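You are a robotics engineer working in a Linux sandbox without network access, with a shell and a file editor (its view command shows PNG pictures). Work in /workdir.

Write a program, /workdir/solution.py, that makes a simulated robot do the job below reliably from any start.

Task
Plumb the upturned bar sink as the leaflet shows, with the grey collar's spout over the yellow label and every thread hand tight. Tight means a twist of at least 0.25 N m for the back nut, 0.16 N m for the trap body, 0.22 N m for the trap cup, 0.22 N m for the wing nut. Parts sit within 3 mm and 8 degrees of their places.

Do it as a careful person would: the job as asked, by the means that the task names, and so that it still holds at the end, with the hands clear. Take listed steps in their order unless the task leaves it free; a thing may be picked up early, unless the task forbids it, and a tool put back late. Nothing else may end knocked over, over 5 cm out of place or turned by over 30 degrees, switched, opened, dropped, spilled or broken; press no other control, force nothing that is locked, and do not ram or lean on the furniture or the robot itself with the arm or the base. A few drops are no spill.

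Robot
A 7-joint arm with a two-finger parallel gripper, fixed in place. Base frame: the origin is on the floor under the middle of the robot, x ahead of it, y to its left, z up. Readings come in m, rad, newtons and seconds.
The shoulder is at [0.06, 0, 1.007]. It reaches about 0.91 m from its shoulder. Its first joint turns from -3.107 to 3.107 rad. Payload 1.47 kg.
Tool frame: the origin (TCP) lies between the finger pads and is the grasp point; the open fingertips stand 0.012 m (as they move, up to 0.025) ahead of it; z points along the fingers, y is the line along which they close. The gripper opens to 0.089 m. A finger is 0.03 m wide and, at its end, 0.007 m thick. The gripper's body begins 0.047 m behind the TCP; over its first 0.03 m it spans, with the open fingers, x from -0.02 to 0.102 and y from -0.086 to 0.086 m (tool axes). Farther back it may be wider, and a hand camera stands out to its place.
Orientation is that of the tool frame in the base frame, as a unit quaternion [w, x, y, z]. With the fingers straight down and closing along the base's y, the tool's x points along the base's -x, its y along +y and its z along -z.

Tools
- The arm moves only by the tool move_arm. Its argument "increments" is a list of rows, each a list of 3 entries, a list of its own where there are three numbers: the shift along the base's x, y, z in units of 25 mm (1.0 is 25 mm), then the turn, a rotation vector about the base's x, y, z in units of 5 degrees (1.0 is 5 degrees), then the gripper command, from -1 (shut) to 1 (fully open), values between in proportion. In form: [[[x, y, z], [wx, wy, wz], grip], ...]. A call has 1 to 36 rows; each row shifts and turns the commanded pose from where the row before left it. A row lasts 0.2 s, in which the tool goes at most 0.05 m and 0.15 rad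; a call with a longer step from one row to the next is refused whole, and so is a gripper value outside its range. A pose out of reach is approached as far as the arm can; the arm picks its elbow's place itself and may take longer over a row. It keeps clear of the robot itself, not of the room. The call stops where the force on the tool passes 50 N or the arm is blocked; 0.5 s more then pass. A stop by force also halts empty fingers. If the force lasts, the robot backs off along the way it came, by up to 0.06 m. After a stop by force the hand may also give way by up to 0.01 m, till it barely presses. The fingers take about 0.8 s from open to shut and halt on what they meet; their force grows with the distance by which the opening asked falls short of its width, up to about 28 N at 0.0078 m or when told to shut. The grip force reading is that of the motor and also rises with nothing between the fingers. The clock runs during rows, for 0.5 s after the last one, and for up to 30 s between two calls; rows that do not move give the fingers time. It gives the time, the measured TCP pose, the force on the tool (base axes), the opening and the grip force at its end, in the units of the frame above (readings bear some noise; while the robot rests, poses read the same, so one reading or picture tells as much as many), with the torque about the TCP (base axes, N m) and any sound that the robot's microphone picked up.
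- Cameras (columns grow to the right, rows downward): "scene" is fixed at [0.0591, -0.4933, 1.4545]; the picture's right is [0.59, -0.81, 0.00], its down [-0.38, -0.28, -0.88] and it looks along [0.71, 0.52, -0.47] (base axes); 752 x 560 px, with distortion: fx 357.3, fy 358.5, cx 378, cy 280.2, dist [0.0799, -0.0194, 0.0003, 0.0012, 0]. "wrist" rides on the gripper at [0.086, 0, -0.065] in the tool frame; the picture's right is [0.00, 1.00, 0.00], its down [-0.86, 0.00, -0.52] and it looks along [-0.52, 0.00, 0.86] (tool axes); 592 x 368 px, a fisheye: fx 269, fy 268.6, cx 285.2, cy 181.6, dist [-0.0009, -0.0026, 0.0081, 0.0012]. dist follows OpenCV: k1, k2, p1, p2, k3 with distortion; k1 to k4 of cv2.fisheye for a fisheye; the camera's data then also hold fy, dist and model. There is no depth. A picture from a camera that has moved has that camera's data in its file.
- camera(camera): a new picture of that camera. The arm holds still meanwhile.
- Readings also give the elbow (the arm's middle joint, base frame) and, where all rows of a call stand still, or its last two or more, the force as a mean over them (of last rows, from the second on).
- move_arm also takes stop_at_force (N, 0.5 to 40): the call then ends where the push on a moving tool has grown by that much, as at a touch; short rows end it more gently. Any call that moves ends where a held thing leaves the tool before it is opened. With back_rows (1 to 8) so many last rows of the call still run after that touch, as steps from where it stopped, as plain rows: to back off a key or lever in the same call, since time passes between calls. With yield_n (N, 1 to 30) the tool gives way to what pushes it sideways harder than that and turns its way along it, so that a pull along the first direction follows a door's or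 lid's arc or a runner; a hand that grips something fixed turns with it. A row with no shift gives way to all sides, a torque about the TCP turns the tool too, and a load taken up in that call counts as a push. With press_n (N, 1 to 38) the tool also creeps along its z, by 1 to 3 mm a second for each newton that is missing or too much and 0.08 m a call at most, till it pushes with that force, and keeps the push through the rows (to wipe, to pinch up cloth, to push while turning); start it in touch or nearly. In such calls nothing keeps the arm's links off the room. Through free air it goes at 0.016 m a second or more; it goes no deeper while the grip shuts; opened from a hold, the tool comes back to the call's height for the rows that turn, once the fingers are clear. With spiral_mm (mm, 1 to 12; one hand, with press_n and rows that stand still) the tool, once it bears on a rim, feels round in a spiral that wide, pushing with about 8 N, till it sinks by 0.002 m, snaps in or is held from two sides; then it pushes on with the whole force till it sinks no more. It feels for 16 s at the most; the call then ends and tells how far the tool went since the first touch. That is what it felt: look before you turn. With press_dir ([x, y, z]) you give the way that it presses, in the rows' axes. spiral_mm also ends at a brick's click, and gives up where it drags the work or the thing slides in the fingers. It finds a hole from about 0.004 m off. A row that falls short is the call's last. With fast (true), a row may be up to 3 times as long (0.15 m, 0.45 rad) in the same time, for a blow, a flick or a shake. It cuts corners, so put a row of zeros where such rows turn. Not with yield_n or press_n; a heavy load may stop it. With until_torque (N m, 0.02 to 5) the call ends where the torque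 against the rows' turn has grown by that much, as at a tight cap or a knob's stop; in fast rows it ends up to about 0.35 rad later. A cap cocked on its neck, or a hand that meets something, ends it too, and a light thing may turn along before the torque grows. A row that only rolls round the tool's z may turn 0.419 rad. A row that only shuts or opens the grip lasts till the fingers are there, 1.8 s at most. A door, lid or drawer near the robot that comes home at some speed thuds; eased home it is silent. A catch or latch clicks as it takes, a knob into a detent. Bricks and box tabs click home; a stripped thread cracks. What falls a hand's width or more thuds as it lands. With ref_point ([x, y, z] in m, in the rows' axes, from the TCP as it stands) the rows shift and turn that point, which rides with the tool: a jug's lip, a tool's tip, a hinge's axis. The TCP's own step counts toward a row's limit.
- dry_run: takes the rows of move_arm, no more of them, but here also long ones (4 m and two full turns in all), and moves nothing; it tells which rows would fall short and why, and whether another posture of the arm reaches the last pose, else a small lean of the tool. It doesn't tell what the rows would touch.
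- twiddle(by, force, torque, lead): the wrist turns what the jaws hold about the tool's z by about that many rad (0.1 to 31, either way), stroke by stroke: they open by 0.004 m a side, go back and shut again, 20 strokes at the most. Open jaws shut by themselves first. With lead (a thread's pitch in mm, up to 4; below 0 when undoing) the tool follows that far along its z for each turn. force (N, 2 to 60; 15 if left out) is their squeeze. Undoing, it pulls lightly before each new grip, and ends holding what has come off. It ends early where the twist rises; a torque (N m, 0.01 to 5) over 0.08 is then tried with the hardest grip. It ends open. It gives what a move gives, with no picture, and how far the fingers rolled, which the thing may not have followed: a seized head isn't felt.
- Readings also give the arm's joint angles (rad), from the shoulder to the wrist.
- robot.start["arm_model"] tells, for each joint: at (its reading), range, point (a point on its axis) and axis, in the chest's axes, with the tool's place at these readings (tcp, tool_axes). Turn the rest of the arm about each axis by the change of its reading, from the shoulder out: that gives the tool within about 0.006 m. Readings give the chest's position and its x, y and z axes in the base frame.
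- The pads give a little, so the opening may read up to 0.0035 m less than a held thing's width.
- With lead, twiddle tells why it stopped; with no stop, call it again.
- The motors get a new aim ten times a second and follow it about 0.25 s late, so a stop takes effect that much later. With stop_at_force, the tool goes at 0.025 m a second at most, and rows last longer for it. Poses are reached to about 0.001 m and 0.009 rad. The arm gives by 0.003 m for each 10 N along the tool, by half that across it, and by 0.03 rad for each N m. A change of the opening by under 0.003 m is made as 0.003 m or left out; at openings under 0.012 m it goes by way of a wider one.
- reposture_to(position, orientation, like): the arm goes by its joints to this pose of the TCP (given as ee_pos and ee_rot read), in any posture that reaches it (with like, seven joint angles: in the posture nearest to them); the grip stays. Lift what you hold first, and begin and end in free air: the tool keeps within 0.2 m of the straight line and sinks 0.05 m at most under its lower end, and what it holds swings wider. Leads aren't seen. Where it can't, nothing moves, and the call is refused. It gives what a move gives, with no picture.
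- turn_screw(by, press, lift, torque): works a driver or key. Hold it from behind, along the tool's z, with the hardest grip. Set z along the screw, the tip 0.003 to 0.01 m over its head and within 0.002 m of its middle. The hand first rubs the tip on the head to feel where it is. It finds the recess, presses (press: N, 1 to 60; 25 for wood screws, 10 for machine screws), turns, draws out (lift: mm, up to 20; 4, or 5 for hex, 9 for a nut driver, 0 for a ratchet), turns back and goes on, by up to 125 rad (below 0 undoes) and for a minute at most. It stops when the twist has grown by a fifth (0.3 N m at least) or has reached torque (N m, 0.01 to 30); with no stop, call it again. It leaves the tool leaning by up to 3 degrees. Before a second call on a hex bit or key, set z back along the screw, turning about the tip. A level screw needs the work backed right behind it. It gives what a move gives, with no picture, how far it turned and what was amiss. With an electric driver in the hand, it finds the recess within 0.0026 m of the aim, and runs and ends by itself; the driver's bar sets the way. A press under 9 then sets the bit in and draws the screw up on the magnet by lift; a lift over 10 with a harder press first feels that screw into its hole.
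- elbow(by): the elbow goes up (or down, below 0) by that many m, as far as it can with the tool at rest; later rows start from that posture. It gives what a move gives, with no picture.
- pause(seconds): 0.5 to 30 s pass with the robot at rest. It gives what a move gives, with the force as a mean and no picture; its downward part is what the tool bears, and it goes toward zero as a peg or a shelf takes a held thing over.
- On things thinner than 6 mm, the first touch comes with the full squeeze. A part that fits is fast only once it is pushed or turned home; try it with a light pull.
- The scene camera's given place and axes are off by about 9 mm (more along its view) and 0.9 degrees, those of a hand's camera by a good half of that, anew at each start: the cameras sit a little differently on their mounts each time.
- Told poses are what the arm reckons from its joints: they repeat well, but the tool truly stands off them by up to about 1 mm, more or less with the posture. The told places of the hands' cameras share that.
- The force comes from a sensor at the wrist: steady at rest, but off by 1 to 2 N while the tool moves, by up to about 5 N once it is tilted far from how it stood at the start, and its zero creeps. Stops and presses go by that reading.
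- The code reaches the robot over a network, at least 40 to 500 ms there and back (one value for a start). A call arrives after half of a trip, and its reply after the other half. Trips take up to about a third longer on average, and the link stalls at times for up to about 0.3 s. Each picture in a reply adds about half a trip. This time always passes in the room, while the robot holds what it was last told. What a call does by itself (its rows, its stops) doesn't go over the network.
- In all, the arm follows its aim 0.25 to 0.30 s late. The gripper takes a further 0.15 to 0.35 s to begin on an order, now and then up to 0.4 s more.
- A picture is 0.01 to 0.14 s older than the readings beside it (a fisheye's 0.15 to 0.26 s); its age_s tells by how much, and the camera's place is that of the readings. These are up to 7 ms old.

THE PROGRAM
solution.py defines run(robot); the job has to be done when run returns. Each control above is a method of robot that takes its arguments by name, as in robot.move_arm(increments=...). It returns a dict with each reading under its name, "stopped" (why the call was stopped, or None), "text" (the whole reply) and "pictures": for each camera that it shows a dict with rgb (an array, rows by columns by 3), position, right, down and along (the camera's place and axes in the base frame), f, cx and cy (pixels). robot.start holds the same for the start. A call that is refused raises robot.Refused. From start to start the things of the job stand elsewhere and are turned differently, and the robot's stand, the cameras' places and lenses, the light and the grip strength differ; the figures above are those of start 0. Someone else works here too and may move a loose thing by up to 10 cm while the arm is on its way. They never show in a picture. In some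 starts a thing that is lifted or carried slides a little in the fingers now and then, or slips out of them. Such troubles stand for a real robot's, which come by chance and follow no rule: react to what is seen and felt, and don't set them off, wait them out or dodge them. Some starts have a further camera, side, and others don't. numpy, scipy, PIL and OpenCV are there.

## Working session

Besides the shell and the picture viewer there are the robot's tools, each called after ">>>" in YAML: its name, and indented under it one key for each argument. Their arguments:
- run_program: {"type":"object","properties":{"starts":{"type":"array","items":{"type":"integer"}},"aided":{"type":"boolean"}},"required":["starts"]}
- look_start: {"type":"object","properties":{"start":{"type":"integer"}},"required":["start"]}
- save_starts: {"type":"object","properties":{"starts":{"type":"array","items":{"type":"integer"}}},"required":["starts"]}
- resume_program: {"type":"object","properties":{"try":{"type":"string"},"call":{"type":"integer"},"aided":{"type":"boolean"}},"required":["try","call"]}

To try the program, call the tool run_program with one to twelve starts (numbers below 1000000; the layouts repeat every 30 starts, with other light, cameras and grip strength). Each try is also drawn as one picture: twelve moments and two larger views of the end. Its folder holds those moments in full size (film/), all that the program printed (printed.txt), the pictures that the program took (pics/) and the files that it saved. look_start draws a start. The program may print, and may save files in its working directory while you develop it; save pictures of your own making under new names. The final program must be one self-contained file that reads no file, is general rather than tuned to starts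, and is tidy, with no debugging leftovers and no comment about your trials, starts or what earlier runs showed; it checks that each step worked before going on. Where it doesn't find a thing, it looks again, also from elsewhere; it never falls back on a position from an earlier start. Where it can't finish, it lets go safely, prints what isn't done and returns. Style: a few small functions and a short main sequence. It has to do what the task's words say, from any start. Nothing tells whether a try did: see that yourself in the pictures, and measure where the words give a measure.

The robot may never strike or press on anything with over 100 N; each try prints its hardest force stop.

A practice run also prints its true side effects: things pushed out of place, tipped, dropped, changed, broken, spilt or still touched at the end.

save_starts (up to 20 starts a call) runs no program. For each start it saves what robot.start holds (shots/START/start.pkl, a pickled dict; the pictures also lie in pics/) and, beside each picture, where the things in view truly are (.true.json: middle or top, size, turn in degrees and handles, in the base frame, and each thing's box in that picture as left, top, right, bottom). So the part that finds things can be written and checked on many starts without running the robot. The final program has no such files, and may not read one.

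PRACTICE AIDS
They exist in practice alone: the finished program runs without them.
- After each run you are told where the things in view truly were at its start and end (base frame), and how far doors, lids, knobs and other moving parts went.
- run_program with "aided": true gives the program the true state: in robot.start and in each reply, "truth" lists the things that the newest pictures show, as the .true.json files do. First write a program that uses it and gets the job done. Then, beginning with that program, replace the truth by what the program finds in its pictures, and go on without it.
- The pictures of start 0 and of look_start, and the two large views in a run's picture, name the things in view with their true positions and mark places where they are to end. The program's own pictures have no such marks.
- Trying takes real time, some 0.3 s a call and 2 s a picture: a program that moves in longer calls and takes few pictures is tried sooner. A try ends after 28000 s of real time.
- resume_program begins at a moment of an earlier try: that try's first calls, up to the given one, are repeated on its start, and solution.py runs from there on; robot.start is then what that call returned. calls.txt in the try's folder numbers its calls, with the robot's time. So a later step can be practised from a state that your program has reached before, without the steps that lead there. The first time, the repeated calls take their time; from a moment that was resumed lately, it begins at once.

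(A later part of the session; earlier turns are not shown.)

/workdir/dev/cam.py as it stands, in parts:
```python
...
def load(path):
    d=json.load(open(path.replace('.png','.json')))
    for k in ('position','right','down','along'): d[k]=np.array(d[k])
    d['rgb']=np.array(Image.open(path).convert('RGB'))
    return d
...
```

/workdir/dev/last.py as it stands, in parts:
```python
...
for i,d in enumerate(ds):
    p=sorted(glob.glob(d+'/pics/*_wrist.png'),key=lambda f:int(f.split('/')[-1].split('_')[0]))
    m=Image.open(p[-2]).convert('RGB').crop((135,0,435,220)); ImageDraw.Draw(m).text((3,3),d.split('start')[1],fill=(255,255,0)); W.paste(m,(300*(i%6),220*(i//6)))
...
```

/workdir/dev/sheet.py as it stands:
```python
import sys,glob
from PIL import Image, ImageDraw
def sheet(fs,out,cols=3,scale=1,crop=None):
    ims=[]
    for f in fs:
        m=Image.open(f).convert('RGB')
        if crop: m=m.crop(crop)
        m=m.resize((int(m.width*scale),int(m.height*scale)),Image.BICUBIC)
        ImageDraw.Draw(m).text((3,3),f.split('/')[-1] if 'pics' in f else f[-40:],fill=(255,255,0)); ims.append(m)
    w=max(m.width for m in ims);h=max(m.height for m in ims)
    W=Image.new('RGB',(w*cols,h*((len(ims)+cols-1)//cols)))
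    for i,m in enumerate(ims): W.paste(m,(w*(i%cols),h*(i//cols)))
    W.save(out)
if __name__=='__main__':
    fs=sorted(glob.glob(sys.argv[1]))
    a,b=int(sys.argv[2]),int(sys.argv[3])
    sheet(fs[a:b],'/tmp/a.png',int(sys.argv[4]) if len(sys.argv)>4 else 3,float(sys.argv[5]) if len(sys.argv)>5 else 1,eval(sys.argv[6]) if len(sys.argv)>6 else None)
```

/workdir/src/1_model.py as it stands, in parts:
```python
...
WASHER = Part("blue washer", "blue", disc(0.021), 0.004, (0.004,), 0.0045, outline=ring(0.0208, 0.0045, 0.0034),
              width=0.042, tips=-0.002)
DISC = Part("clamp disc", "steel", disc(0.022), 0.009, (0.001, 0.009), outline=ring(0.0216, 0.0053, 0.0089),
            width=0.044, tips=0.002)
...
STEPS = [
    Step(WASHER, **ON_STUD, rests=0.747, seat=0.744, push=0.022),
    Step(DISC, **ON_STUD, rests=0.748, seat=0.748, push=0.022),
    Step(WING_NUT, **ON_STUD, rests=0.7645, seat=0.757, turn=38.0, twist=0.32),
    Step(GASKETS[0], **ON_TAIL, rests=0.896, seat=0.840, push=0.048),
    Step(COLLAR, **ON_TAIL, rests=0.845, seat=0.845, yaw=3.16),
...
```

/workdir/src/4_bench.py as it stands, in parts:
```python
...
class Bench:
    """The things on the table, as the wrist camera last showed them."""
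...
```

```bash
cd /workdir; cat src/4_*
```

```text
# ---------------------------------------------------------------- what lies where

SURVEY_HEIGHT = 1.04
SURVEY = [(0.45, 0, -0.45), (0.45, 0, 0.25), (0.45, 0, 0.9),            # radius, tilt, bearing
          (0.62, 0.54, 0.95), (0.62, 0.54, 0.48), (0.62, 0.54, 0), (0.62, 0.54, -0.5)]
CALIBRATION = [(0, -0.05, 0, 1.0), (-2, 0, 0.06, 1.0), (-2, 0, 0, 0.95),  # turn, ahead, aside, height
               (0, 0, 0, 0.95), (2, 0, 0, 0.95), (2, 0, -0.06, 1.0)]
AREA = (0.6, 0.1), 0.69
RAMP = 1.5          # rise over run of a carried part's way


class Bench:
    """The things on the table, as the wrist camera last showed them."""

    def __init__(self, arm):
        self.arm, self.mount = arm, np.zeros(6)
        self.poses, self.loose = {}, list(FORMS)
        self.in_vain, self.missed = [], []      # places without the part of this step; places and yaws of failed grips
        self.before, self.after = [], []        # views of the sink from before that part was taken and since it was lost
        self.stack = [(BOWL.boxes, BOWL_TOP), (disc(0.021), ON_TAIL["rim"]), (disc(0.004, STUD), ON_STUD["rim"])]
        self.top, self.turned = ON_TAIL["rim"], 0.0
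        self.views = self.white_point = self.bare = self.held = None

    def cruise(self, hang=0.025):
        """A height of the TCP at which something that hangs from it passes over everything."""
        return self.top + hang + 0.05

    def post(self, step, z):
        return carry(self.poses[SINK], (step.post, 0, z - TABLE))

    def form(self, part):
        """The form in which a part lies there, or None."""
        return next((form for form in FORMS[part] if form in self.poses), None)

    def look(self):
        return View(self.arm.robot.camera(camera="wrist")["pictures"]["wrist"], self.mount)

    def look_round(self, offset=0.0):
        self.views = []
        for radius, tilt, bearing in SURVEY:
            pos = carry(frame(self.arm.pivots[0, :2], bearing + offset), (radius, 0, max(SURVEY_HEIGHT, self.cruise())))
            self.arm.travel(hand(pos, bearing + offset, tilt), pos[2])
            self.views.append(self.look())
        self.white_point, points = table_tone(self.views), grid(*AREA, 0.01, TABLE)
        bare = cv2.erode(likeness(self.views, self.white_point, "table", points), np.ones((11, 11), np.uint8)) > 0.5
        self.bare = points[bare]

    def look_at_sink(self):
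        """Views of the sink from three sides."""
        arm, place, views = self.arm, self.poses[SINK][:3, 3], []
        arm.travel(arm.way_up(hand(place + (0, 0, 0.2), arm.bearing(place) - 2.1), SURVEY_HEIGHT + 0.02)[-1], self.cruise())
        for turn in (-2.1, -2.1, 0):
            views.append(self.look())
            arm.roll(turn)
        return views

    def calibrate(self):
        """Learn how the camera sits on its mount from pictures of the sink."""
        sink, views = self.poses[SINK], []
        for turn, ahead, aside, z in CALIBRATION:
            yaw = self.arm.bearing(sink[:3, 3]) + turn
            self.arm.travel(hand(carry(frame(sink[:2, 3], yaw), (ahead, -aside, z)), yaw), z)
            views.append(self.look())
        marks = np.vstack([TAIL_EDGE, LABEL_EDGE])
        seen = np.concatenate([trace(view, marks, sink, 0.03)[0][:2, 3] for view in views])
        terms = np.vstack([np.c_[np.eye(2), -view.pose[:2, :2]] for view in views])
        sink[:2, 3], self.mount[:2] = np.split(np.linalg.lstsq(terms, seen, rcond=None)[0], 2)
        sink, share = refine(views, marks, sink, PLAN + YAW + MOUNT, (0.006, 0.004, 0.002))
        if share < 0.65:
            self.mount[:] = 0
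            raise Trouble("the sink's edges do not fit the pictures")
        self.poses[SINK] = refine(views, SINK.outline, sink, PLAN + YAW + MOUNT, (0.004, 0.002, 0.0012))[0]
        note("calibrated", SINK, self.poses[SINK], share=share)

    def matcher(self, views, shape, on_sink):
        """How a shape is told from its ground: by its colour or, if it is pale and on the sink, by the change it made."""
        if on_sink and shape.colour in PALE:
            return partial(matches, partial(novelty, self.before, self.after), replace(shape, bore=0), surround=0.3)
        return partial(matches, partial(likeness, views, self.white_point, shape.colour), shape)

    def search(self, shape, weight, ground=TABLE, area=AREA, cell=0.003, also=None):
        """The best place for a shape in the last look round: its score and pose."""
        points, yaws = grid(*area, cell, ground + shape.origin), shape.yaws(0.05 if cell > 0.004 else 0.1)
        scores = sum(self.matcher(self.views, s, ground in (FLANGE, BOWL_TOP))(points, yaws) for s in (shape, also) if s)
        return best_match(scores * weight(points), points, yaws)

    def gap(self, shape, points):
        return outside(shape.boxes, carry(inv(self.poses[shape]), points))

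    def find_sink(self):
        score, pose = self.search(SINK, lambda p: 1, cell=0.006, also=LABEL)
        if score < 0.3:
            raise Trouble("the sink is not in sight")
        self.poses[SINK] = refine(self.views, SINK.outline, pose, PLAN + YAW, (0.008, 0.004, 0.002))[0]

    def find_furniture(self):
        """The leaflet, turned so that it leans away along its y, and the seal rest."""
        leaflet = self.search(LEAFLET, lambda p: (self.gap(SINK, p) > 0.01) & (p[..., 0] > 0.6), cell=0.006)[1]
        self.poses[LEAFLET] = leaflet @ frame((), np.pi * (leaflet[0, 1] < 0))
        earlier, self.poses[REST] = self.poses.get(REST), self.search(REST, lambda p: 1)[1]
        if earlier is not None:
            self.turn_rest(heading(earlier))

    def turn_rest(self, rails):
        rest = self.poses[REST]
        self.poses[REST] = rest @ frame((), np.round((rails - heading(rest)) / (np.pi / 2)) * np.pi / 2)

    def grounds(self, form, lost):
        """Where a form may lie, each as a height, an area and a weight for the places in it."""
        def off(boxes, points):
            return outside(boxes, carry(inv(self.poses[SINK]), points))

        yield TABLE, AREA, lambda p: (self.gap(REST, p) > 0) & (self.gap(SINK, p) > 0.008 * (not lost))
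        if lost or form.height < 0.006:
            yield RAILS, (self.poses[REST][:2, 3], 0.18), lambda p: self.gap(REST, p) < 0
        if lost:
            area, stud = (self.poses[SINK][:2, 3], 0.3), disc(0.015, STUD)
            marks = disc(0.03) + LABEL.boxes * (form.colour == "brass")
            yield FLANGE, area, lambda p: (self.gap(SINK, p) < 0.005) & (off(BOWL.boxes, p) > 0.005) & (off(stud, p) > 0)
            yield BOWL_TOP, area, lambda p: (off(BOWL.boxes, p) < -0.015) & (off(marks, p) > 0.005)

    def inland(self, points):
        """How far places lie from the edge of the table."""
        sides = ConvexHull(self.bare[:, :2]).equations
        return 0.05 - (points[..., :2] @ sides[:, :2].T + sides[:, 2]).max(-1)

    def free(self, points):
        """Whether places lie over the table, within reach, before the leaflet and away from the parts found so far."""
        behind = carry(inv(self.poses[LEAFLET]), points)
        hidden = (abs(behind[..., 0]) < 0.22) & (behind[..., 1] > 0)
        taken = np.any([self.gap(shape, points) < 0.008 for shape in self.poses if shape not in (SINK, REST)], axis=0)
        return (self.inland(points) > -0.008) & ~hidden & ~taken & (norm(points[..., :2] - self.arm.pivots[0, :2], axis=-1) < 0.9)

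    def find(self, forms, trust, lost=False):
        """Note the likeliest form and place of a part, if there is one."""
        options = [(*self.search(form, lambda p: self.free(p) * trust(p) * weight(p), ground, area), form)
                   for form in forms for ground, area, weight in self.grounds(form, lost)]
        score, pose, form = max(options, key=lambda option: option[0])
        note("survey", form, pose, score=score, form=forms.index(form))
        if score > 0.15 * trust(pose[:3, 3]):
            self.poses[form] = pose

    def find_parts(self, lost):
        """Find the loose parts but a lost one. Those that had a place come first and are rather looked for there."""
        known = {part: (form, self.poses.pop(form)[:3, 3]) for part in self.loose if (form := self.form(part))}
        for part in sorted(self.loose, key=lambda part: part not in known):
            form, place = known.get(part, (FORMS[part][0], 0))
            if part is not lost:
                self.find([form], lambda p: 1 + 0.7 * (norm((p - place)[..., :2], axis=-1) < 0.012))

    def promise(self, points):
        """How likely places are to hold a lost part: less at the table's edge and where it has been looked for in vain."""
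        looks = sum(norm((points - place)[..., :2], axis=-1) < 0.03 for place in self.in_vain)
        return 0.6 ** looks * np.clip(0.5 + 25 * self.inland(points), 0.5, 1)

    def find_lost(self, part):
        """Look for a part in every form and also on top of things."""
        self.poses.pop(self.form(part), None)
        self.find(FORMS[part], self.promise, True)
        return self.form(part)

    def survey(self, offset, lost):
        self.look_round(offset)
        self.find_sink()
        if not self.mount.any():
            self.calibrate()
        first = REST not in self.poses
        self.find_furniture()
        self.find_parts(lost)
        self.after = self.look_at_sink() if lost and self.before else []
        if first and all(part in self.poses for part in GASKETS):
            apart = self.poses[GASKETS[0]] - self.poses[GASKETS[1]]
            self.turn_rest(np.arctan2(apart[1, 3], apart[0, 3]))

    def locate(self, part):
        """Look closely at a part under the hand: in which form and where does it lie?"""
        view, thought = self.look(), self.form(part)
        pose = self.poses.pop(thought)
        gap = self.gap(SINK, pose[:3, 3])
        on_sink, ground = self.after and gap < 0.015, max(pose[2, 3] - thought.origin, FLANGE if gap < 0 else TABLE)
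        options = [(*recognise(view, self.matcher([view], form, on_sink), form, pose[:2, 3], ground), form)
                   for form in FORMS[part]]
        score, share, pose, form = max(options, key=lambda o: o[0] * o[1] ** 3 * (1.2 if o[3] is thought else 1))
        note("locate", form, pose, score=score, share=share, slant=np.degrees(slant_of(pose)), form=FORMS[part].index(form), all=[o[:2] for o in options])
        if share < 0.35 or score * share < 0.06:
            raise Trouble("it is not where it was seen")
        self.poses[form] = pose

    def track_sink(self, view, mouth):
        """Follow the sink's small shifts by the mouth that the next part goes on."""
        sink = trace(view, mouth, self.poses[SINK], 0.008)[0]
        sink = refine([view], np.vstack([mouth, LABEL_EDGE]), sink, PLAN + YAW, (0.003, 0.002))[0]
        sink, share = refine([view], mouth, sink, PLAN + YAW, (0.001, 0.001))
        note("track", SINK, sink, share=share)
        if share < 0.25:
            raise Trouble("the sink is not where it was seen")
        self.poses[SINK] = sink

    def obstacles(self, but):
        """Upright prisms, each as a pose, a plan and the height of its top."""
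        prisms = [(self.poses[SINK], boxes, top) for boxes, top in self.stack if SINK not in but]
        prisms += [(self.poses[REST], REST_RAILS, RAILS)] * (REST not in but)
        prisms += [(self.poses[LEAFLET], [(0, 0.016 * k, 0.21, 0.012, 0)], TABLE + 0.023 * (k + 1)) for k in range(12)
                   if LEAFLET not in but]
        return prisms + [(pose, shape.boxes, pose[2, 3] + shape.height) for shape, pose in self.poses.items() if shape not in but]

    def clearance(self, balls, but=(), ground=TABLE):
        """The least gap between some balls and the things that stand higher than a ground; the table counts for all
        but the fingers."""
        over_table = (balls[:, 2] - balls[:, 3] - TABLE)[balls[:, 3] > 0.02]
        gaps = [prism_gap(balls, pose, boxes, top) for pose, boxes, top in self.obstacles(but) if top > ground + 0.002]
        return min(over_table.min(initial=1), *gaps)

    def headroom(self, balls):
        """How far some balls have to rise to pass over the things near them, with a ramp before each."""
        tops = [TABLE]
        for pose, boxes, top in self.obstacles([LEAFLET]):
            side = outside(boxes, carry(inv(pose), balls[:, :3])) - balls[:, 3]
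            tops.append(top - RAMP * np.maximum(side - 0.035, 0))
        return max(np.max(top - balls[:, 2] + balls[:, 3]) for top in tops) + 0.022

    def open_places(self):
        """Bare places on the table that the upright hand reaches; first those that are near, roomy and off the edge."""
        radius = norm(self.bare[:, :2] - self.arm.pivots[0, :2], axis=-1)
        points = self.bare[(radius > 0.36) & (radius < 0.68) & (np.round(100 * self.bare[:, :2]) % 3 == 0).all(1)]
        room = np.min([outside(boxes, carry(inv(pose), points)) for pose, boxes, _ in self.obstacles(())], axis=0)
        way = norm(points - self.arm.pose[:3, 3], axis=1)
        worth = np.minimum(room, 0.1) + 0.4 * np.minimum(self.inland(points), 0.2) - 0.2 * way
        return [points[i] for i in np.argsort(-worth) if room[i] > 0.055]


def prism_gap(balls, pose, boxes, top):
    side, above = outside(boxes, carry(inv(pose), balls[:, :3])), balls[:, 2] - top
    return np.min(np.where((side > 0) & (above > 0), np.hypot(side, above), np.maximum(side, above)) - balls[:, 3])
```

```bash
cd /workdir; ls runs/073_start600018/pics/*_wrist.png | sed 's/.*\///; s/_wrist.png//' | sort -n | tr '\n' ' '
```

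```text
000 003 007 011 015 019 023 026 030 034 037 041 045 050 058 076 088 090 100 103 105 114 129 139 141 154 171 174 177 181 184 187 191 195 201 206 212 218 224 249 263 266 269 272 275 278 281 287 296 305 321 324 327 330 333 336 339 345 353 362 371 379 398 401 404 407 410 413 417 432 434 438 441 444 447 450 453 456 462 470 479 493 496 499 502 505 509 512 517 525 534 548 551 554 557 561 564 567 572 581 589 603 606 609 612 616 619 622 627 635 658 680 691 701 703 820 837 854 862 864 866 873 886 889 892 895 898 901 904 907 909 911 918 929 959 972 984 988 997 1002 1024 1043 1055 1057 1059 1066 1102 1114 1127 1179 1181 1183 1188 1214 1226 1235 1291 1307 1329 1341 1343 1345 1352 1378 1395 1406 1414 1416 1418 1425 1442 1451 
```

```bash
cd /workdir; python3 - <<'E'
import sys
sys.path.insert(0,'dev')
from sheet import sheet
n=[249,287,296,305,345,353,362,371,379,417,432,434,462,470,479,517,525,534,572,581,589,627,635,658]
sheet([f'runs/073_start600018/pics/{k:03d}_wrist.png' for k in n],'/tmp/a.png',5,0.66)
E
```

```text
(no output)
```

View /tmp/a.png

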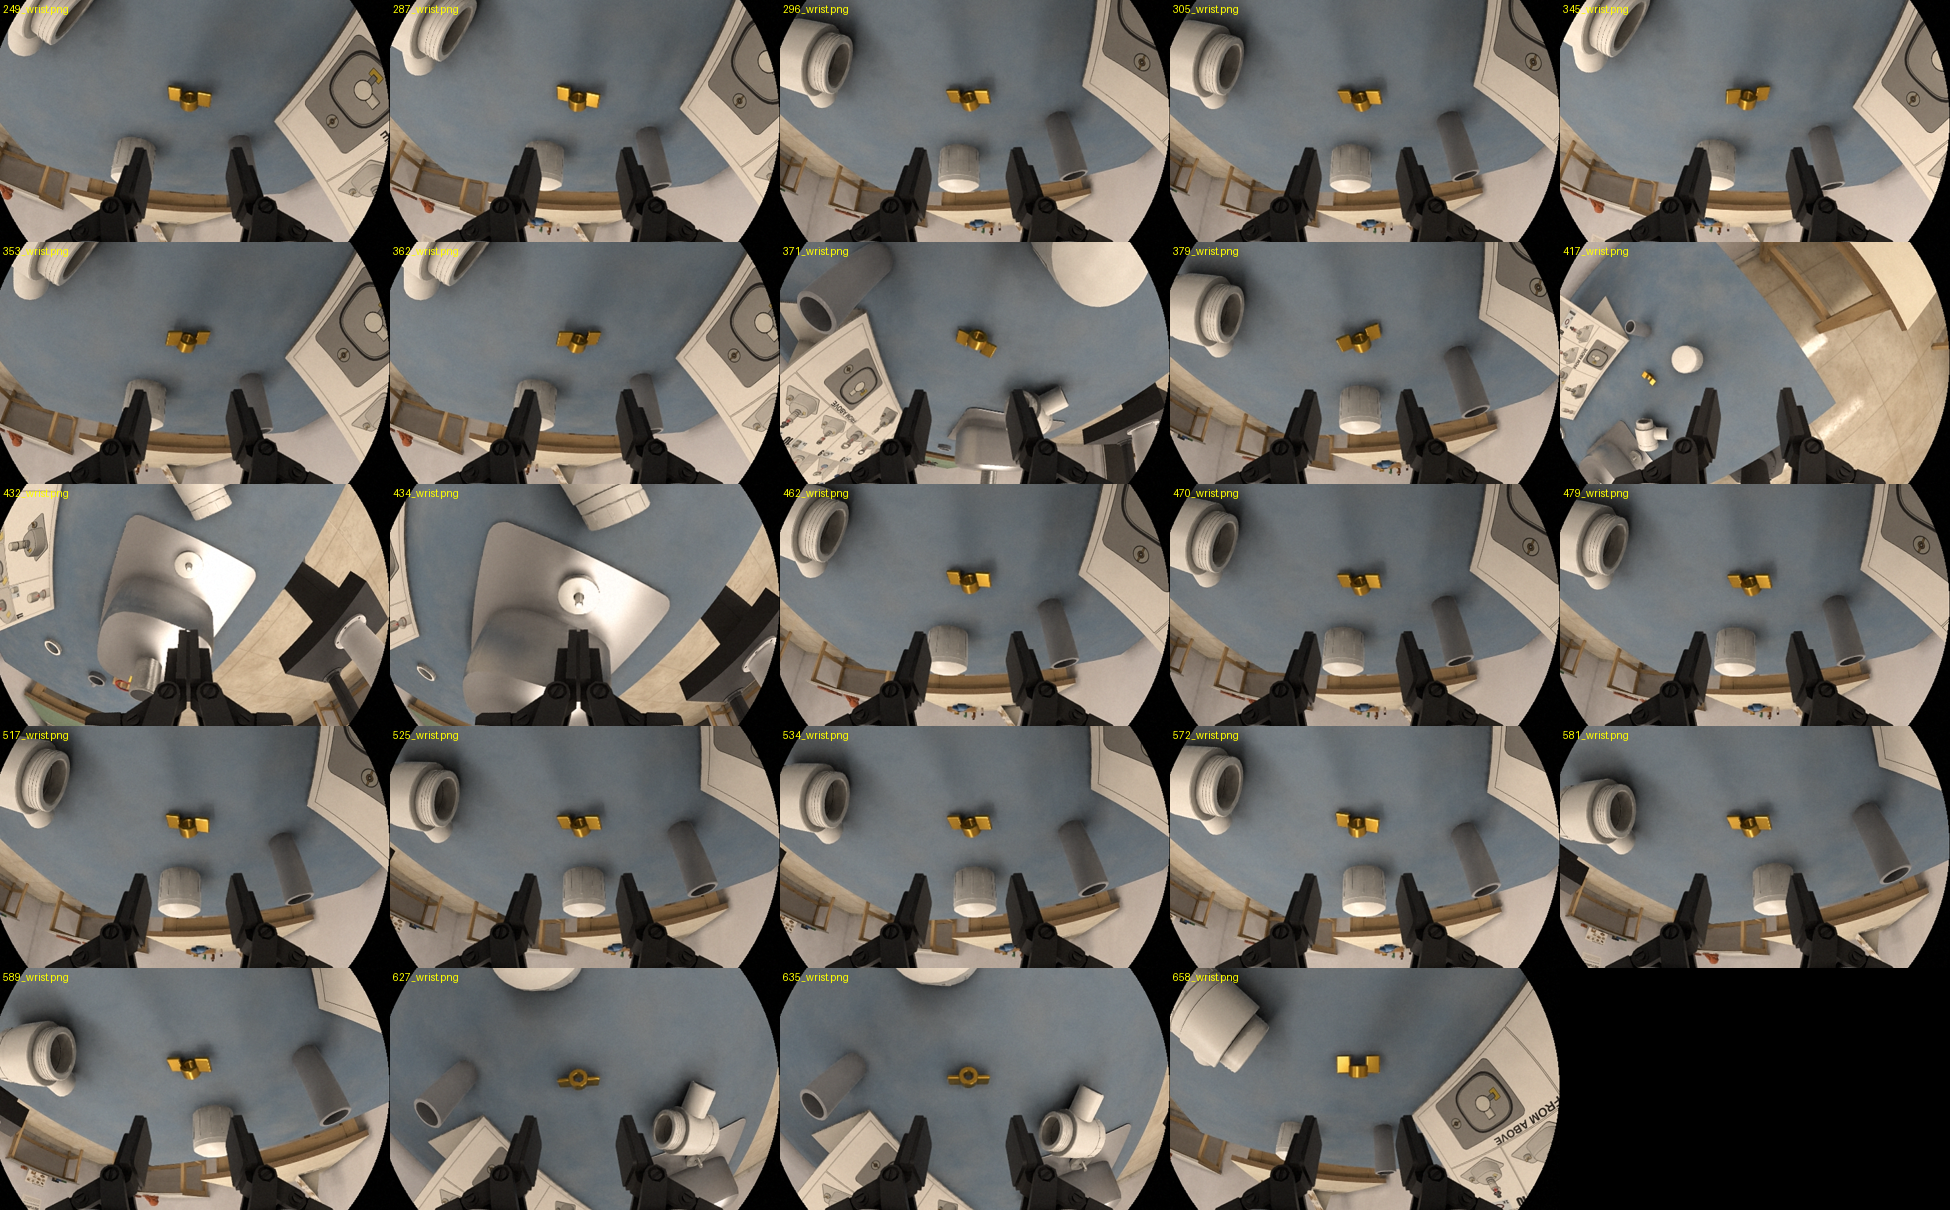

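```bash
cd /workdir; python3 - <<'E'
import sys
sys.path.insert(0,'dev')
from sheet import sheet
n=[154,195,201,206,212,218,224,249,287,296,305,345,362,371,379,479,534,589,627,635,658]
sheet([f'runs/073_start600018/pics/{k:03d}_wrist.png' for k in n],'/tmp/a.png',7,2.2,(225,100,345,200))
E
sed -n 140,322p runs/073_start600018/calls.txt | awk '{printf "%s:%s ", $1, substr($4,1,3)}'; echo; cat src/2_* | sed -n '/def recognise/,$p'; cat dev/drops4.py
```

```text
140:rep 141:mov 142:cam 143:rep 144:mov 145:cam 146:rep 147:mov 148:cam 149:rep 150:mov 151:cam 152:rep 153:mov 154:cam 155:rep 156:mov 157:cam 158:rep 159:mov 160:cam 161:mov 162:rep 163:mov 164:mov 165:cam 166:mov 167:mov 168:rep 169:mov 170:cam 171:mov 172:rep 173:mov 174:mov 175:cam 176:mov 177:mov 178:rep 179:mov 180:cam 181:mov 182:rep 183:mov 184:mov 185:cam 186:mov 187:mov 188:mov 189:mov 190:mov 191:rep 192:rep 193:rep 194:mov 195:mov 196:mov 197:mov 198:mov 199:mov 200:mov 201:mov 202:rep 203:mov 204:rep 205:mov 206:mov 207:mov 208:cam 209:mov 210:mov 211:mov 212:mov 213:mov 214:mov 215:mov 216:mov 217:mov 218:mov 219:rep 220:mov 221:cam 222:rep 223:mov 224:cam 225:rep 226:mov 227:cam 228:rep 229:mov 230:cam 231:rep 232:mov 233:cam 234:rep 235:mov 236:cam 237:rep 238:mov 239:cam 240:rep 241:mov 242:mov 243:mov 244:cam 245:mov 246:mov 247:mov 248:rep 249:mov 250:mov 251:mov 252:cam 253:mov 254:mov 255:mov 256:rep 257:mov 258:mov 259:mov 260:cam 261:mov 262:mov 263:mov 264:mov 265:mov 266:mov 267:mov 268:mov 269:mov 270:mov 271:mov 272:mov 273:rep 274:mov 275:cam 276:rep 277:mov 278:cam 279:rep 280:mov 281:cam 282:rep 283:mov 284:cam 285:rep 286:mov 287:cam 288:rep 289:mov 290:cam 291:rep 292:mov 293:cam 294:rep 295:mov 296:mov 297:mov 298:cam 299:mov 300:mov 301:mov 302:rep 303:mov 304:mov 305:mov 306:cam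 307:mov 308:mov 309:mov 310:rep 311:mov 312:mov 313:mov 314:cam 315:mov 316:mov 317:mov 318:rep 319:mov 320:mov 321:mov 322:cam 
def recognise(view, match, form, place, ground):
    """Fit a form near a place, by its match with a cue and then by its edges. Gives how well each fits, and the pose."""
    points, yaws = grid(place, 0.04 + form.radius, 0.002, ground + form.origin), form.yaws(0.1)
    near = norm(points[..., :2] - place, axis=-1) < 0.025
    score, pose = best_match(match(points, yaws) * near, points, yaws)
    if form.height > 0.025 or form.becomes or ground in (FLANGE, BOWL_TOP):
        pose = sweep(view, form.outline, pose, 0.024 if form.colour in PALE else 0.012, yaws, 0.002, 2.5)
    level, share = trace(view, form.outline, pose, 0.007, np.arange(-0.15, 0.16, 0.03) if form.period else [0])
    if share < 0.55 and form.height < 0.02 and not form.becomes:
        askew, fit = trace_askew(view, form, raised(pose, 0.008 * (ground < RAILS)))
        if fit > share + 0.15:
            return score, fit, askew
    return score, share, level

_line_up=line_up; _dropped=[]; _rng=np.random.default_rng()
del STEPS[3:]
ATTEMPTS=12
def line_up(bench,step):
    hold=bench.held; arm=bench.arm
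    if _dropped.count(hold.part.name)<{'blue washer':1,'clamp disc':3,'wing nut':2}[hold.part.name]:
        _dropped.append(hold.part.name)
        for _ in range(200):
            p=carry(bench.poses[SINK],(_rng.uniform(0.11,0.185),_rng.uniform(-0.11,0.11),_rng.uniform(0.05,0.11)))
            tool=hold.tool(p,heading(bench.poses[SINK])+_rng.uniform(-1,1))
            if arm.reaches(tool) and bench.clearance(np.vstack([arm.balls(tool,hold.opening+0.004),hold.corners(tool)]))>0.004:
                bring(bench,tool)
                w=arm.width; arm.grip(hold.opening+0.004); arm.go(raised(arm.aim,0.04)); arm.grip(w)
                raise Trouble(f'INJECTED DROP at {np.round(carry(inv(bench.poses[SINK]),p),3)}')
    return _line_up(bench,step)
```

View /tmp/a.png

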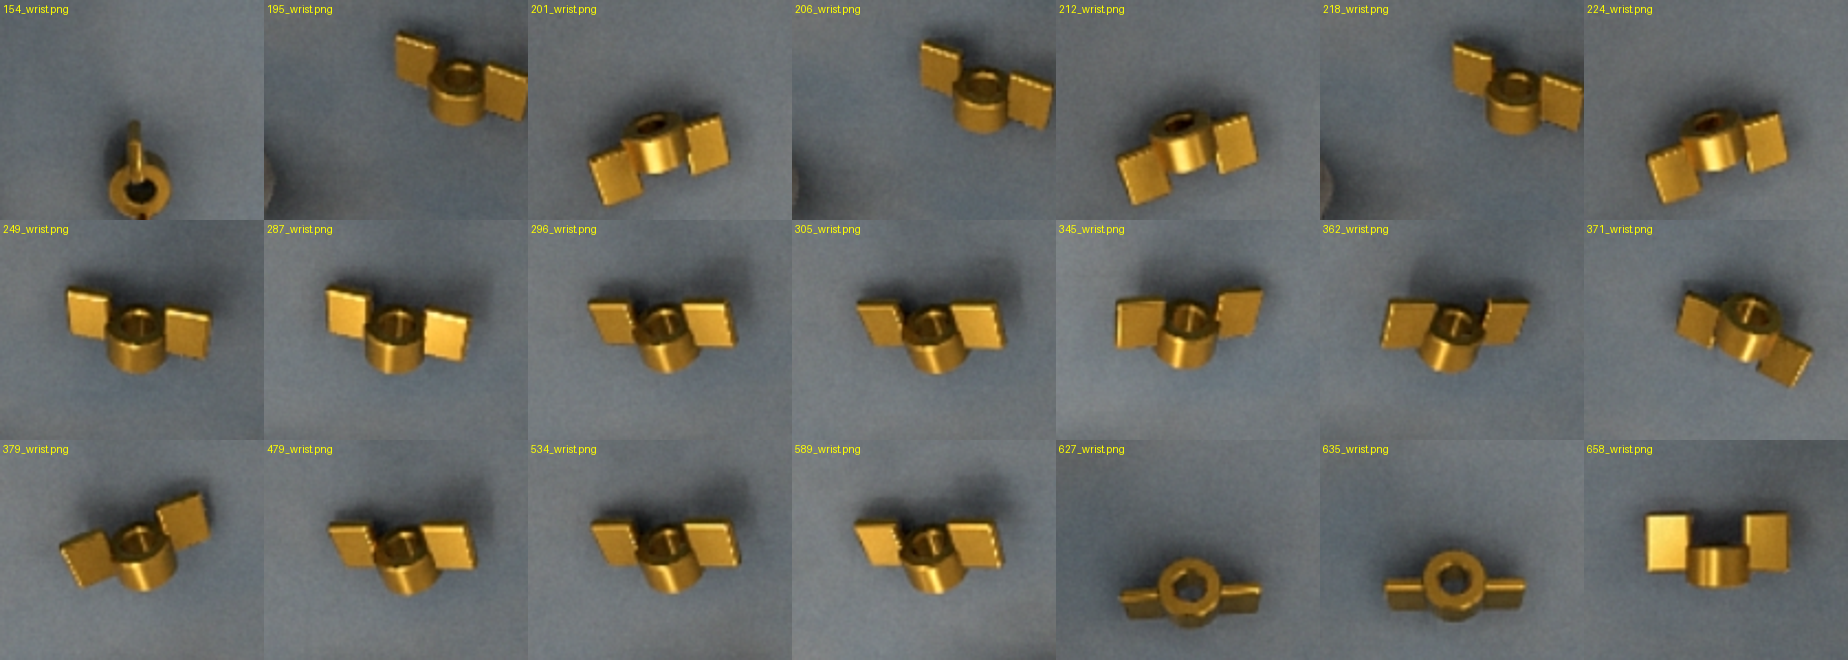

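```bash
cd /workdir; cat dev/start1.py | head -30; cat dev/build.py; grep -l "arm_model" dev/*.py; cat dev/lg.py | head -30
```

```text
START1={'arm_model': {'at': [-0.60406, -0.50684, 0.27, 2.11569, 0.1302, 1.51774, 2.76757],
               'axis': [[0.0, 0.0, 1.0], [0.568, 0.8231, 0.0], [-0.3996, 0.2757, 0.8743], [0.3555, 0.9257, -0.1295], [0.9297, -0.3645, -0.053], [0.365, 0.931, 0.0002], [0.0002, 0.0001, -1.0]],
               'point': [[0.06, 0.0, 0.0], [0.06, 0.0, 0.0], [-0.0571, 0.0808, 0.2562], [-0.0127, 0.0672, 0.2807], [0.3132, -0.0498, 0.3393], [0.3132, -0.0498, 0.3393], [0.3839, -0.0775, 0.2423]],
               'range': [[-3.05433, 3.05433], [-2.02458, 2.05949], [-3.05433, 3.05433], [-0.05236, 3.15905], [-3.05433, 3.05433], [-1.65806, 3.10669], [-3.05433, 3.05433]],
               'slides': [False, False, False, False, False, False, False],
               'tcp': [0.384, -0.0775, 0.0925],
               'tool_axes': [[-1.0, -0.0003, -0.0002], [-0.0003, 1.0, 0.0001], [0.0002, 0.0001, -1.0]]},
 'chest axes': [[1.0, 0.0004, 0.0], [-0.0004, 1.0, 0.0], [0.0, 0.0, 1.0]],
 'chest position': [-0.0001, -0.0002, 1.007]}
import glob,sys
s=''.join(open(f).read() for f in sorted(glob.glob('/workdir/src/[0-9]_*.py')))
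open('/workdir/dev/sol.py','w').write(s)
if len(sys.argv)>1:
    for f in sys.argv[2:]: s+='\n\n'+open(f).read()
    open('/workdir/solution.py','w').write(s)
dev/exp.py
dev/head.py
dev/kin.py
dev/lay.py
dev/sol.py
dev/start1.py
dev/tab.py
# compact view of a log: lg.py run from to [grep-out regex]
import sys,re
run,a,b=sys.argv[1],int(sys.argv[2]),int(sys.argv[3]); skip=sys.argv[4] if len(sys.argv)>4 else None
n=0
for l in open(f'/workdir/runs/{run}/log.txt'):
    m=re.match(r'(\d+) ',l)
    if m: n=int(m.group(1))
    if a<=n<=b and not(skip and re.search(skip,l)):
        l=re.sub(r'^(\d+) [\d.]+ ',r'\1 ',l); l=l.replace(' mov','').replace(', ',' ').replace('stopped in row','row').replace('; the commanded pose is now the measured one','')
        l=re.sub(r'the force on the tool changed.*','force',l); l=re.sub(r'the torque.*','torque',l); l=re.sub(r'(?<![\d])0\.(\d)',r'.\1',l)
        print(l.rstrip()[:190])
```

```bash
cd /workdir; cat dev/exp.py | head -30; cat dev/head.py | head -20; ls shots | tr '\n' ' '
```

```text
# experiment harness: appended after shim.py; defines X(robot) -> arm, and truth()
def X(robot,width):
    global _R
    robot.start.setdefault('arm_model',START1['arm_model'])
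    _R=_Spy(robot); _T['aided']=True; arm=Arm(_R); arm.width=width; return arm
def truth(*names):
    for t in _R.camera(camera='wrist').get('truth',[]):
        if t['name'] in names: _w('   TRUTH',t['name'],t['centre'],t['yaw'],t['tilt'])
import numpy as np
from scipy.spatial.transform import Rotation as Rot
class Kin:
    def __init__(s,start):
        m=start['arm_model']; C=np.array(start['chest axes']).T; c=np.array(start['chest position'])
        s.q0=np.array(m['at']); s.lim=np.array(m['range'])
        s.ax=np.array(m['axis'])@C.T; s.ax/=np.linalg.norm(s.ax,axis=1,keepdims=True)
        s.pt=np.array(m['point'])@C.T+c; s.tcp=C@m['tcp']+c; s.R0=C@np.array(m['tool_axes']).T
    def fk(s,q):
        Rs=Rot.from_rotvec(s.ax*(q-s.q0)[:,None]).as_matrix()
        R=np.eye(3); t=np.zeros(3); pts=[]; axs=[]
        for i in range(7):
            pts.append(R@s.pt[i]+t); axs.append(R@s.ax[i])
            t=R@(s.pt[i]-Rs[i]@s.pt[i])+t; R=R@Rs[i]
        return R@s.tcp+t,R@s.R0,np.array(pts),np.array(axs)
    def ik(s,p,R,q,n=60,free=(0,1,3,4,5,6)):
        q=np.array(q,float); free=list(free)
        for i in range(n):
            P,Q,pts,axs=s.fk(q)
            e=np.r_[p-P,0.3*Rot.from_matrix(R@Q.T).as_rotvec()]
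0 1 10 11 12 13 14 15 16 17 18 19 2 20 21 22 23 24 25 26 27 28 29 3 4 5 6 7 8 9 
```

>>> save_starts:
  starts: [600018]

```text
shots/600018: start.pkl, pics/000_scene.true.json, pics/000_wrist.true.json
```

```bash
cd /workdir; python3 - <<'E'
import pickle,pprint
s=pickle.load(open('shots/600018/start.pkl','rb'))
open('dev/wing1.py','w').write("S0="+pprint.pformat({k:s[k] for k in('arm_model','chest axes','chest position')},width=200)+'''
STEPS[:]=[STEPS[2]]
ATTEMPTS=4
_i2=Bench.__init__
def _j(s,arm):
    _i2(s,arm); s.loose.remove(WASHER); s.loose.remove(DISC)
Bench.__init__=_j
def finish(bench,step): pass
_r2=run
def run(robot):
    if 'ee_pos' not in robot.start or 'joint angles' not in robot.start: robot.start.update(robot.pause(seconds=0.5))
    for k,v in S0.items(): robot.start.setdefault(k,v)
    robot.start.setdefault('truth',[])
    _r2(robot)
''')
E
python3 dev/build.py x dev/shim.py dev/wing1.py
```

```text
(no output)
```

>>> resume_program:
  try: "073_start600018"
  call: 221
  aided: true

```text
start 600018: the program ran to its end; ended at 879 s after 207 calls; force stops 0; side effects: none; picture: runs/075_start600018/film.png
truly, at the start (base frame, m): bar sink middle [0.561, 0.159, 0.818], turned -90.0 degrees; black gasket middle [0.5, 0.438, 0.758], turned -90.0 degrees; overflow collar middle [0.664, 0.488, 0.749], turned -102.0 degrees; black gasket middle [0.5, 0.362, 0.758], turned -90.0 degrees; dip tube middle [0.813, -0.215, 0.777], turned 74.0 degrees; red seal middle [0.576, 0.438, 0.758], turned -90.0 degrees; blue washer middle [0.576, 0.362, 0.758], turned -90.0 degrees; clamp disc middle [0.752, 0.096, 0.744], turned -160.0 degrees; back nut middle [0.812, 0.415, 0.746], turned -77.0 degrees; trap body middle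 [0.589, -0.072, 0.765], turned -125.0 degrees; trap cup middle [0.678, -0.276, 0.768], turned 18.0 degrees; wing nut middle [0.763, -0.125, 0.75], turned -83.0 degrees
truly, at the end (base frame, m): bar sink middle [0.561, 0.159, 0.818], turned -90.0 degrees; black gasket middle [0.5, 0.438, 0.758], turned -90.0 degrees; overflow collar middle [0.664, 0.488, 0.749], turned -102.0 degrees; black gasket middle [0.5, 0.362, 0.758], turned -90.0 degrees; dip tube middle [0.813, -0.215, 0.777], turned 74.0 degrees; red seal middle [0.576, 0.438, 0.758], turned -90.0 degrees; clamp disc middle [0.561, 0.05, 0.752], turned 147.0 degrees; back nut middle [0.812, 0.415, 0.746], turned -77.0 degrees; trap body middle [0.589, -0.072, 0.765], turned -125.0 degrees; trap cup middle [0.678, -0.276, 0.768], turned 18.0 degrees; wing nut middle [0.561, 0.049, 0.774], turned -137.0 degrees; waste leaflet middle [0.908, 0.06, 0.873], turned -86.0 degrees; seal rest middle [0.538, 0.4, 0.748], turned -90.0 degrees
wing nut: the fingers did not close on it
wing nut: the fingers did not close on it
All parts are fitted.
```

```bash
cd /workdir; python3 dev/lg.py 075_start600018 0 300 'survey>|look_round|## survey [^w]|travel|## way|settle' | head -90
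```

```text
3 survey camera
6 survey camera
9 survey camera
12 survey camera
15 survey camera
18 survey camera
21 survey camera
24 survey camera
27 survey camera
30 survey camera
33 survey camera
36 survey camera
40 survey camera
## calibrated sink share=.91 at [.5609 .1937 .74  ] yaw -89.7 ERR [-.1 -.3  0. ] .3 tilt 0
## survey wing nut score=.44 form=0 at [ .723 -.155  .74 ] yaw 40.1 ERR [10. -1.  1.] -143.9 tilt 90
45 pick_up>pick_up>hover camera
## locate wing nut score=.57 share=.43 slant=.0 form=2 all=[[.51 .3] [.57 .27] [.57 .43]] at [ .7118 -.1554  .74  ] yaw 89.9 ERR [-1.2 -1.4  1. ] -94.1 tilt 90
53 pick_up>pick_up>hover camera
## locate wing nut score=.52 share=.42 slant=.0 form=2 all=[[.33 .33] [.52 .36] [.52 .42]] at [ .7125 -.1549  .74  ] yaw 80.5 ERR [-.5 -.9  1. ] -103.5 tilt 90
54 pick_up>pick_up [.7135 -.1466 .8008] y1.41 t20 j-1.34 F[.1 -.4 .3] T.01 o.0552 g.1
59 pick_up>pick_up>feel [.714 -.1467 .767] y1.41 t20 j-1.32 F[.4 -.5 .8] T-.01 o.0552 g.2
60 pick_up>pick_up [.7139 -.1467 .7693] y1.41 t20 j-1.32 F[.3 -1.1 .6] T-.02 o.0552 g.1
61 pick_up>pick_up>grip [.7151 -.1464 .7716] y1.41 t20 j-1.32 F[1.3 -.1 3.2] T-.01 o.0291 g.5
@@ wing nut: the fingers did not close on it
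70 survey camera
73 survey camera
76 survey camera
79 survey camera
82 survey camera
85 survey camera
88 survey camera
## survey wing nut score=.5 form=1 at [ .705 -.161  .74 ] yaw 74.5 ERR [ 0. -4.  1.] -99.5 tilt 90
93 seek>hover camera
## locate wing nut score=.52 share=.48 slant=.0 form=2 all=[[.37 .37] [.52 .38] [.52 .48]] at [ .7047 -.158   .74  ] yaw 69.6 ERR [-.3 -1.   1. ] -104.4 tilt 90
101 seek>hover camera
## locate wing nut score=.53 share=.43 slant=.0 form=2 all=[[.38 .27] [.53 .39] [.53 .43]] at [ .7042 -.1579  .74  ] yaw 69.7 ERR [-.8 -.9  1. ] -104.3 tilt 90
109 pick_up>pick_up>hover camera
## locate wing nut score=.5 share=.46 slant=.0 form=2 all=[[.37 .18] [.5 .4] [.5 .46]] at [ .7044 -.1578  .74  ] yaw 69.3 ERR [-.6 -.8  1. ] -104.7 tilt 90
110 pick_up>pick_up [.7068 -.1503 .8003] y1.21 t20 j-1.18 F[-.3 -1.0 .1] T.0 o.0552 g.1
115 pick_up>pick_up>feel [.7072 -.1501 .767] y1.21 t20 j-1.16 F[.1 -.5 .4] T-.01 o.0552 g.0
116 pick_up>pick_up [.7073 -.1502 .7701] y1.21 t20 j-1.16 F[.1 -.8 .4] T-.02 o.0552 g.2
117 pick_up>pick_up>grip [.7084 -.1498 .772] y1.21 t20 j-1.16 F[1.3 -.2 3.4] T-.02 o.0291 g.8
@@ wing nut: the fingers did not close on it
118 free_hand>grip [.7071 -.1501 .7696] y1.21 t20 j-1.16 F[-.2 -.2 .4] T.01 o.0413 g.1
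127 survey camera
130 survey camera
133 survey camera
136 survey camera
139 survey camera
142 survey camera
145 survey camera
## survey wing nut score=.58 form=1 at [ .702 -.155  .74 ] yaw 85.9 ERR [ 1. -2.  2.] -86.1 tilt 128
150 seek>hover camera
## locate wing nut score=.56 share=.75 slant=.0 form=1 all=[[.4 .27] [.56 .75] [.56 .45]] at [ .7013 -.1544  .74  ] yaw 83.7 ERR [ .3 -1.4  2. ] -88.3 tilt 128
158 pick_up>pick_up>hover camera
## locate wing nut score=.56 share=.66 slant=.0 form=1 all=[[.4 .3] [.56 .66] [.56 .38]] at [ .7015 -.1546  .74  ] yaw 82.5 ERR [ .5 -1.6  2. ] -89.5 tilt 128
159 pick_up>pick_up [.7019 -.1464 .801] y1.45 t20 j-1.35 F[.0 -1.0 .4] T.0 o.0552 g.0
164 pick_up>pick_up>feel [.7023 -.1465 .7671] y1.45 t20 j-1.32 F[.0 -.3 .6] T.01 o.0552 g.1
165 pick_up>pick_up [.7025 -.1463 .7694] y1.45 t20 j-1.32 F[.3 -.6 .7] T-.01 o.0552 g.0
166 pick_up>pick_up>grip [.7025 -.1463 .7692] y1.44 t20 j-1.32 F[-.1 -.8 .4] T.0 o.04 g26.7
167 pick_up camera
## took wing nut  at [ .7014 -.1546  .74  ] yaw 82.5 ERR [ .4 -1.6  2. ] -89.5 tilt 128
168 set_aside>bring [.7026 -.1464 .7988] y1.44 t20 j-1.34 F[.3 -1.2 .4] T-.02 o.04 g27.8
169 set_aside>bring rep [.6816 -.1575 .8094] y1.38 t11 j-1.52 F[.1 -1.2 .4] T-.02 o.04 g26.8
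170 set_aside>bring rep [.6609 -.1679 .8156] y1.27 t15 j-1.63 F[-.4 -.6 .3] T-.02 o.04 g27.4
171 set_aside>bring rep [.6406 -.1777 .8258] y1.15 t26 j-1.73 F[-.2 -.4 .2] T-.02 o.04 g26.4
172 set_aside>bring rep [.6195 -.1879 .8299] y1.01 t38 j-1.89 F[-.2 -1.2 -.3] T.0 o.04 g26.7
173 set_aside>bring rep [.5994 -.1983 .8325] y.86 t50 j-2.05 F[-.2 -.8 .2] T.02 o.04 g26.5
174 set_aside>bring rep [.5786 -.209 .8133] y.72 t60 j-2.31 F[-.1 -1.2 -.1] T.07 o.04 g27.1
175 set_aside>bring rep [.5581 -.2191 .8014] y.66 t70 j-2.62 F[.2 -.9 -.3] T.11 o.04 g26.8
176 set_aside>bring [.5578 -.2196 .8007] y.66 t70 j-2.62 F[.3 -.9 .1] T.12 o.04 g27.1
177 set_aside>feel [.5579 -.2197 .7635] y.66 t70 j-2.68 F[.0 -1.2 .2] T.13 o.04 g26.9 STOP row 15: force
178 set_aside>let_go>grip [.5579 -.2196 .7636] y.66 t70 j-2.68 F[-.3 -1.3 .3] T.1 o.0548 g.1
179 set_aside [.5577 -.2192 .7941] y.66 t70 j-2.63 F[-.3 -1.2 .2] T.09 o.0548 g.0
185 pick_up>pick_up>hover camera
## locate wing nut score=.41 share=.73 slant=.0 form=0 all=[[.41 .73] [.3 .39] [.3 .3]] at [ .5667 -.2128  .74  ] yaw 132.8 ERR [-.3 -.8  0. ] 3.8 tilt 0
186 pick_up>pick_up [.5665 -.2131 .7971] y-.82 t0 j.42 F[.5 -.8 .5] T.0 o.03 g.0
187 pick_up>pick_up>feel [.5665 -.2128 .7695] y-.82 t0 j.41 F[.2 -.1 .6] T.01 o.03 g.2
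188 pick_up>pick_up [.5664 -.2127 .7695] y-.82 t0 j.41 F[.3 -.4 .7] T.01 o.03 g.2
189 pick_up>pick_up>grip [.5664 -.2128 .7695] y-.82 t0 j.41 F[.2 -.4 .7] T.01 o.018 g27.5
190 pick_up camera
## took wing nut  at [ .5665 -.2129  .74  ] yaw -47.2 ERR [-.5 -.9  0. ] -176.2 tilt 0
191 line_up>sight_post>bring [.5661 -.2128 .7915] y-.82 t0 j.41 F[-.4 -.4 .0] T-.01 o.018 g27.7
192 line_up>sight_post>bring rep [.5666 -.1693 .8447] y-.35 t0 j.02 F[.3 -.6 .2] T.0 o.018 g28.4
193 line_up>sight_post>bring rep [.5651 -.1251 .8483] y.13 t0 j-.37 F[.0 -.8 -.1] T-.01 o.018 g28.0
194 line_up>sight_post>bring rep [.564 -.0823 .8489] y.60 t0 j-.77 F[-.2 -1.2 .4] T.01 o.018 g27.4
195 line_up>sight_post>bring rep [.563 -.0385 .8489] y1.07 t0 j-1.15 F[.3 -.5 .6] T.01 o.018 g28.1
196 line_up>sight_post>bring rep [.562 .0047 .8485] y1.55 t0 j-1.53 F[.1 -.9 .4] T.0 o.018 g27.7
197 line_up>sight_post>bring rep [.5617 .0485 .8916] y2.02 t0 j-1.92 F[.0 -.8 .0] T.0 o.018 g27.9
198 line_up>sight_post>bring [.5613 .0482 .8481] y2.02 t0 j-1.92 F[-.6 -.5 .7] T.01 o.018 g28.1
```

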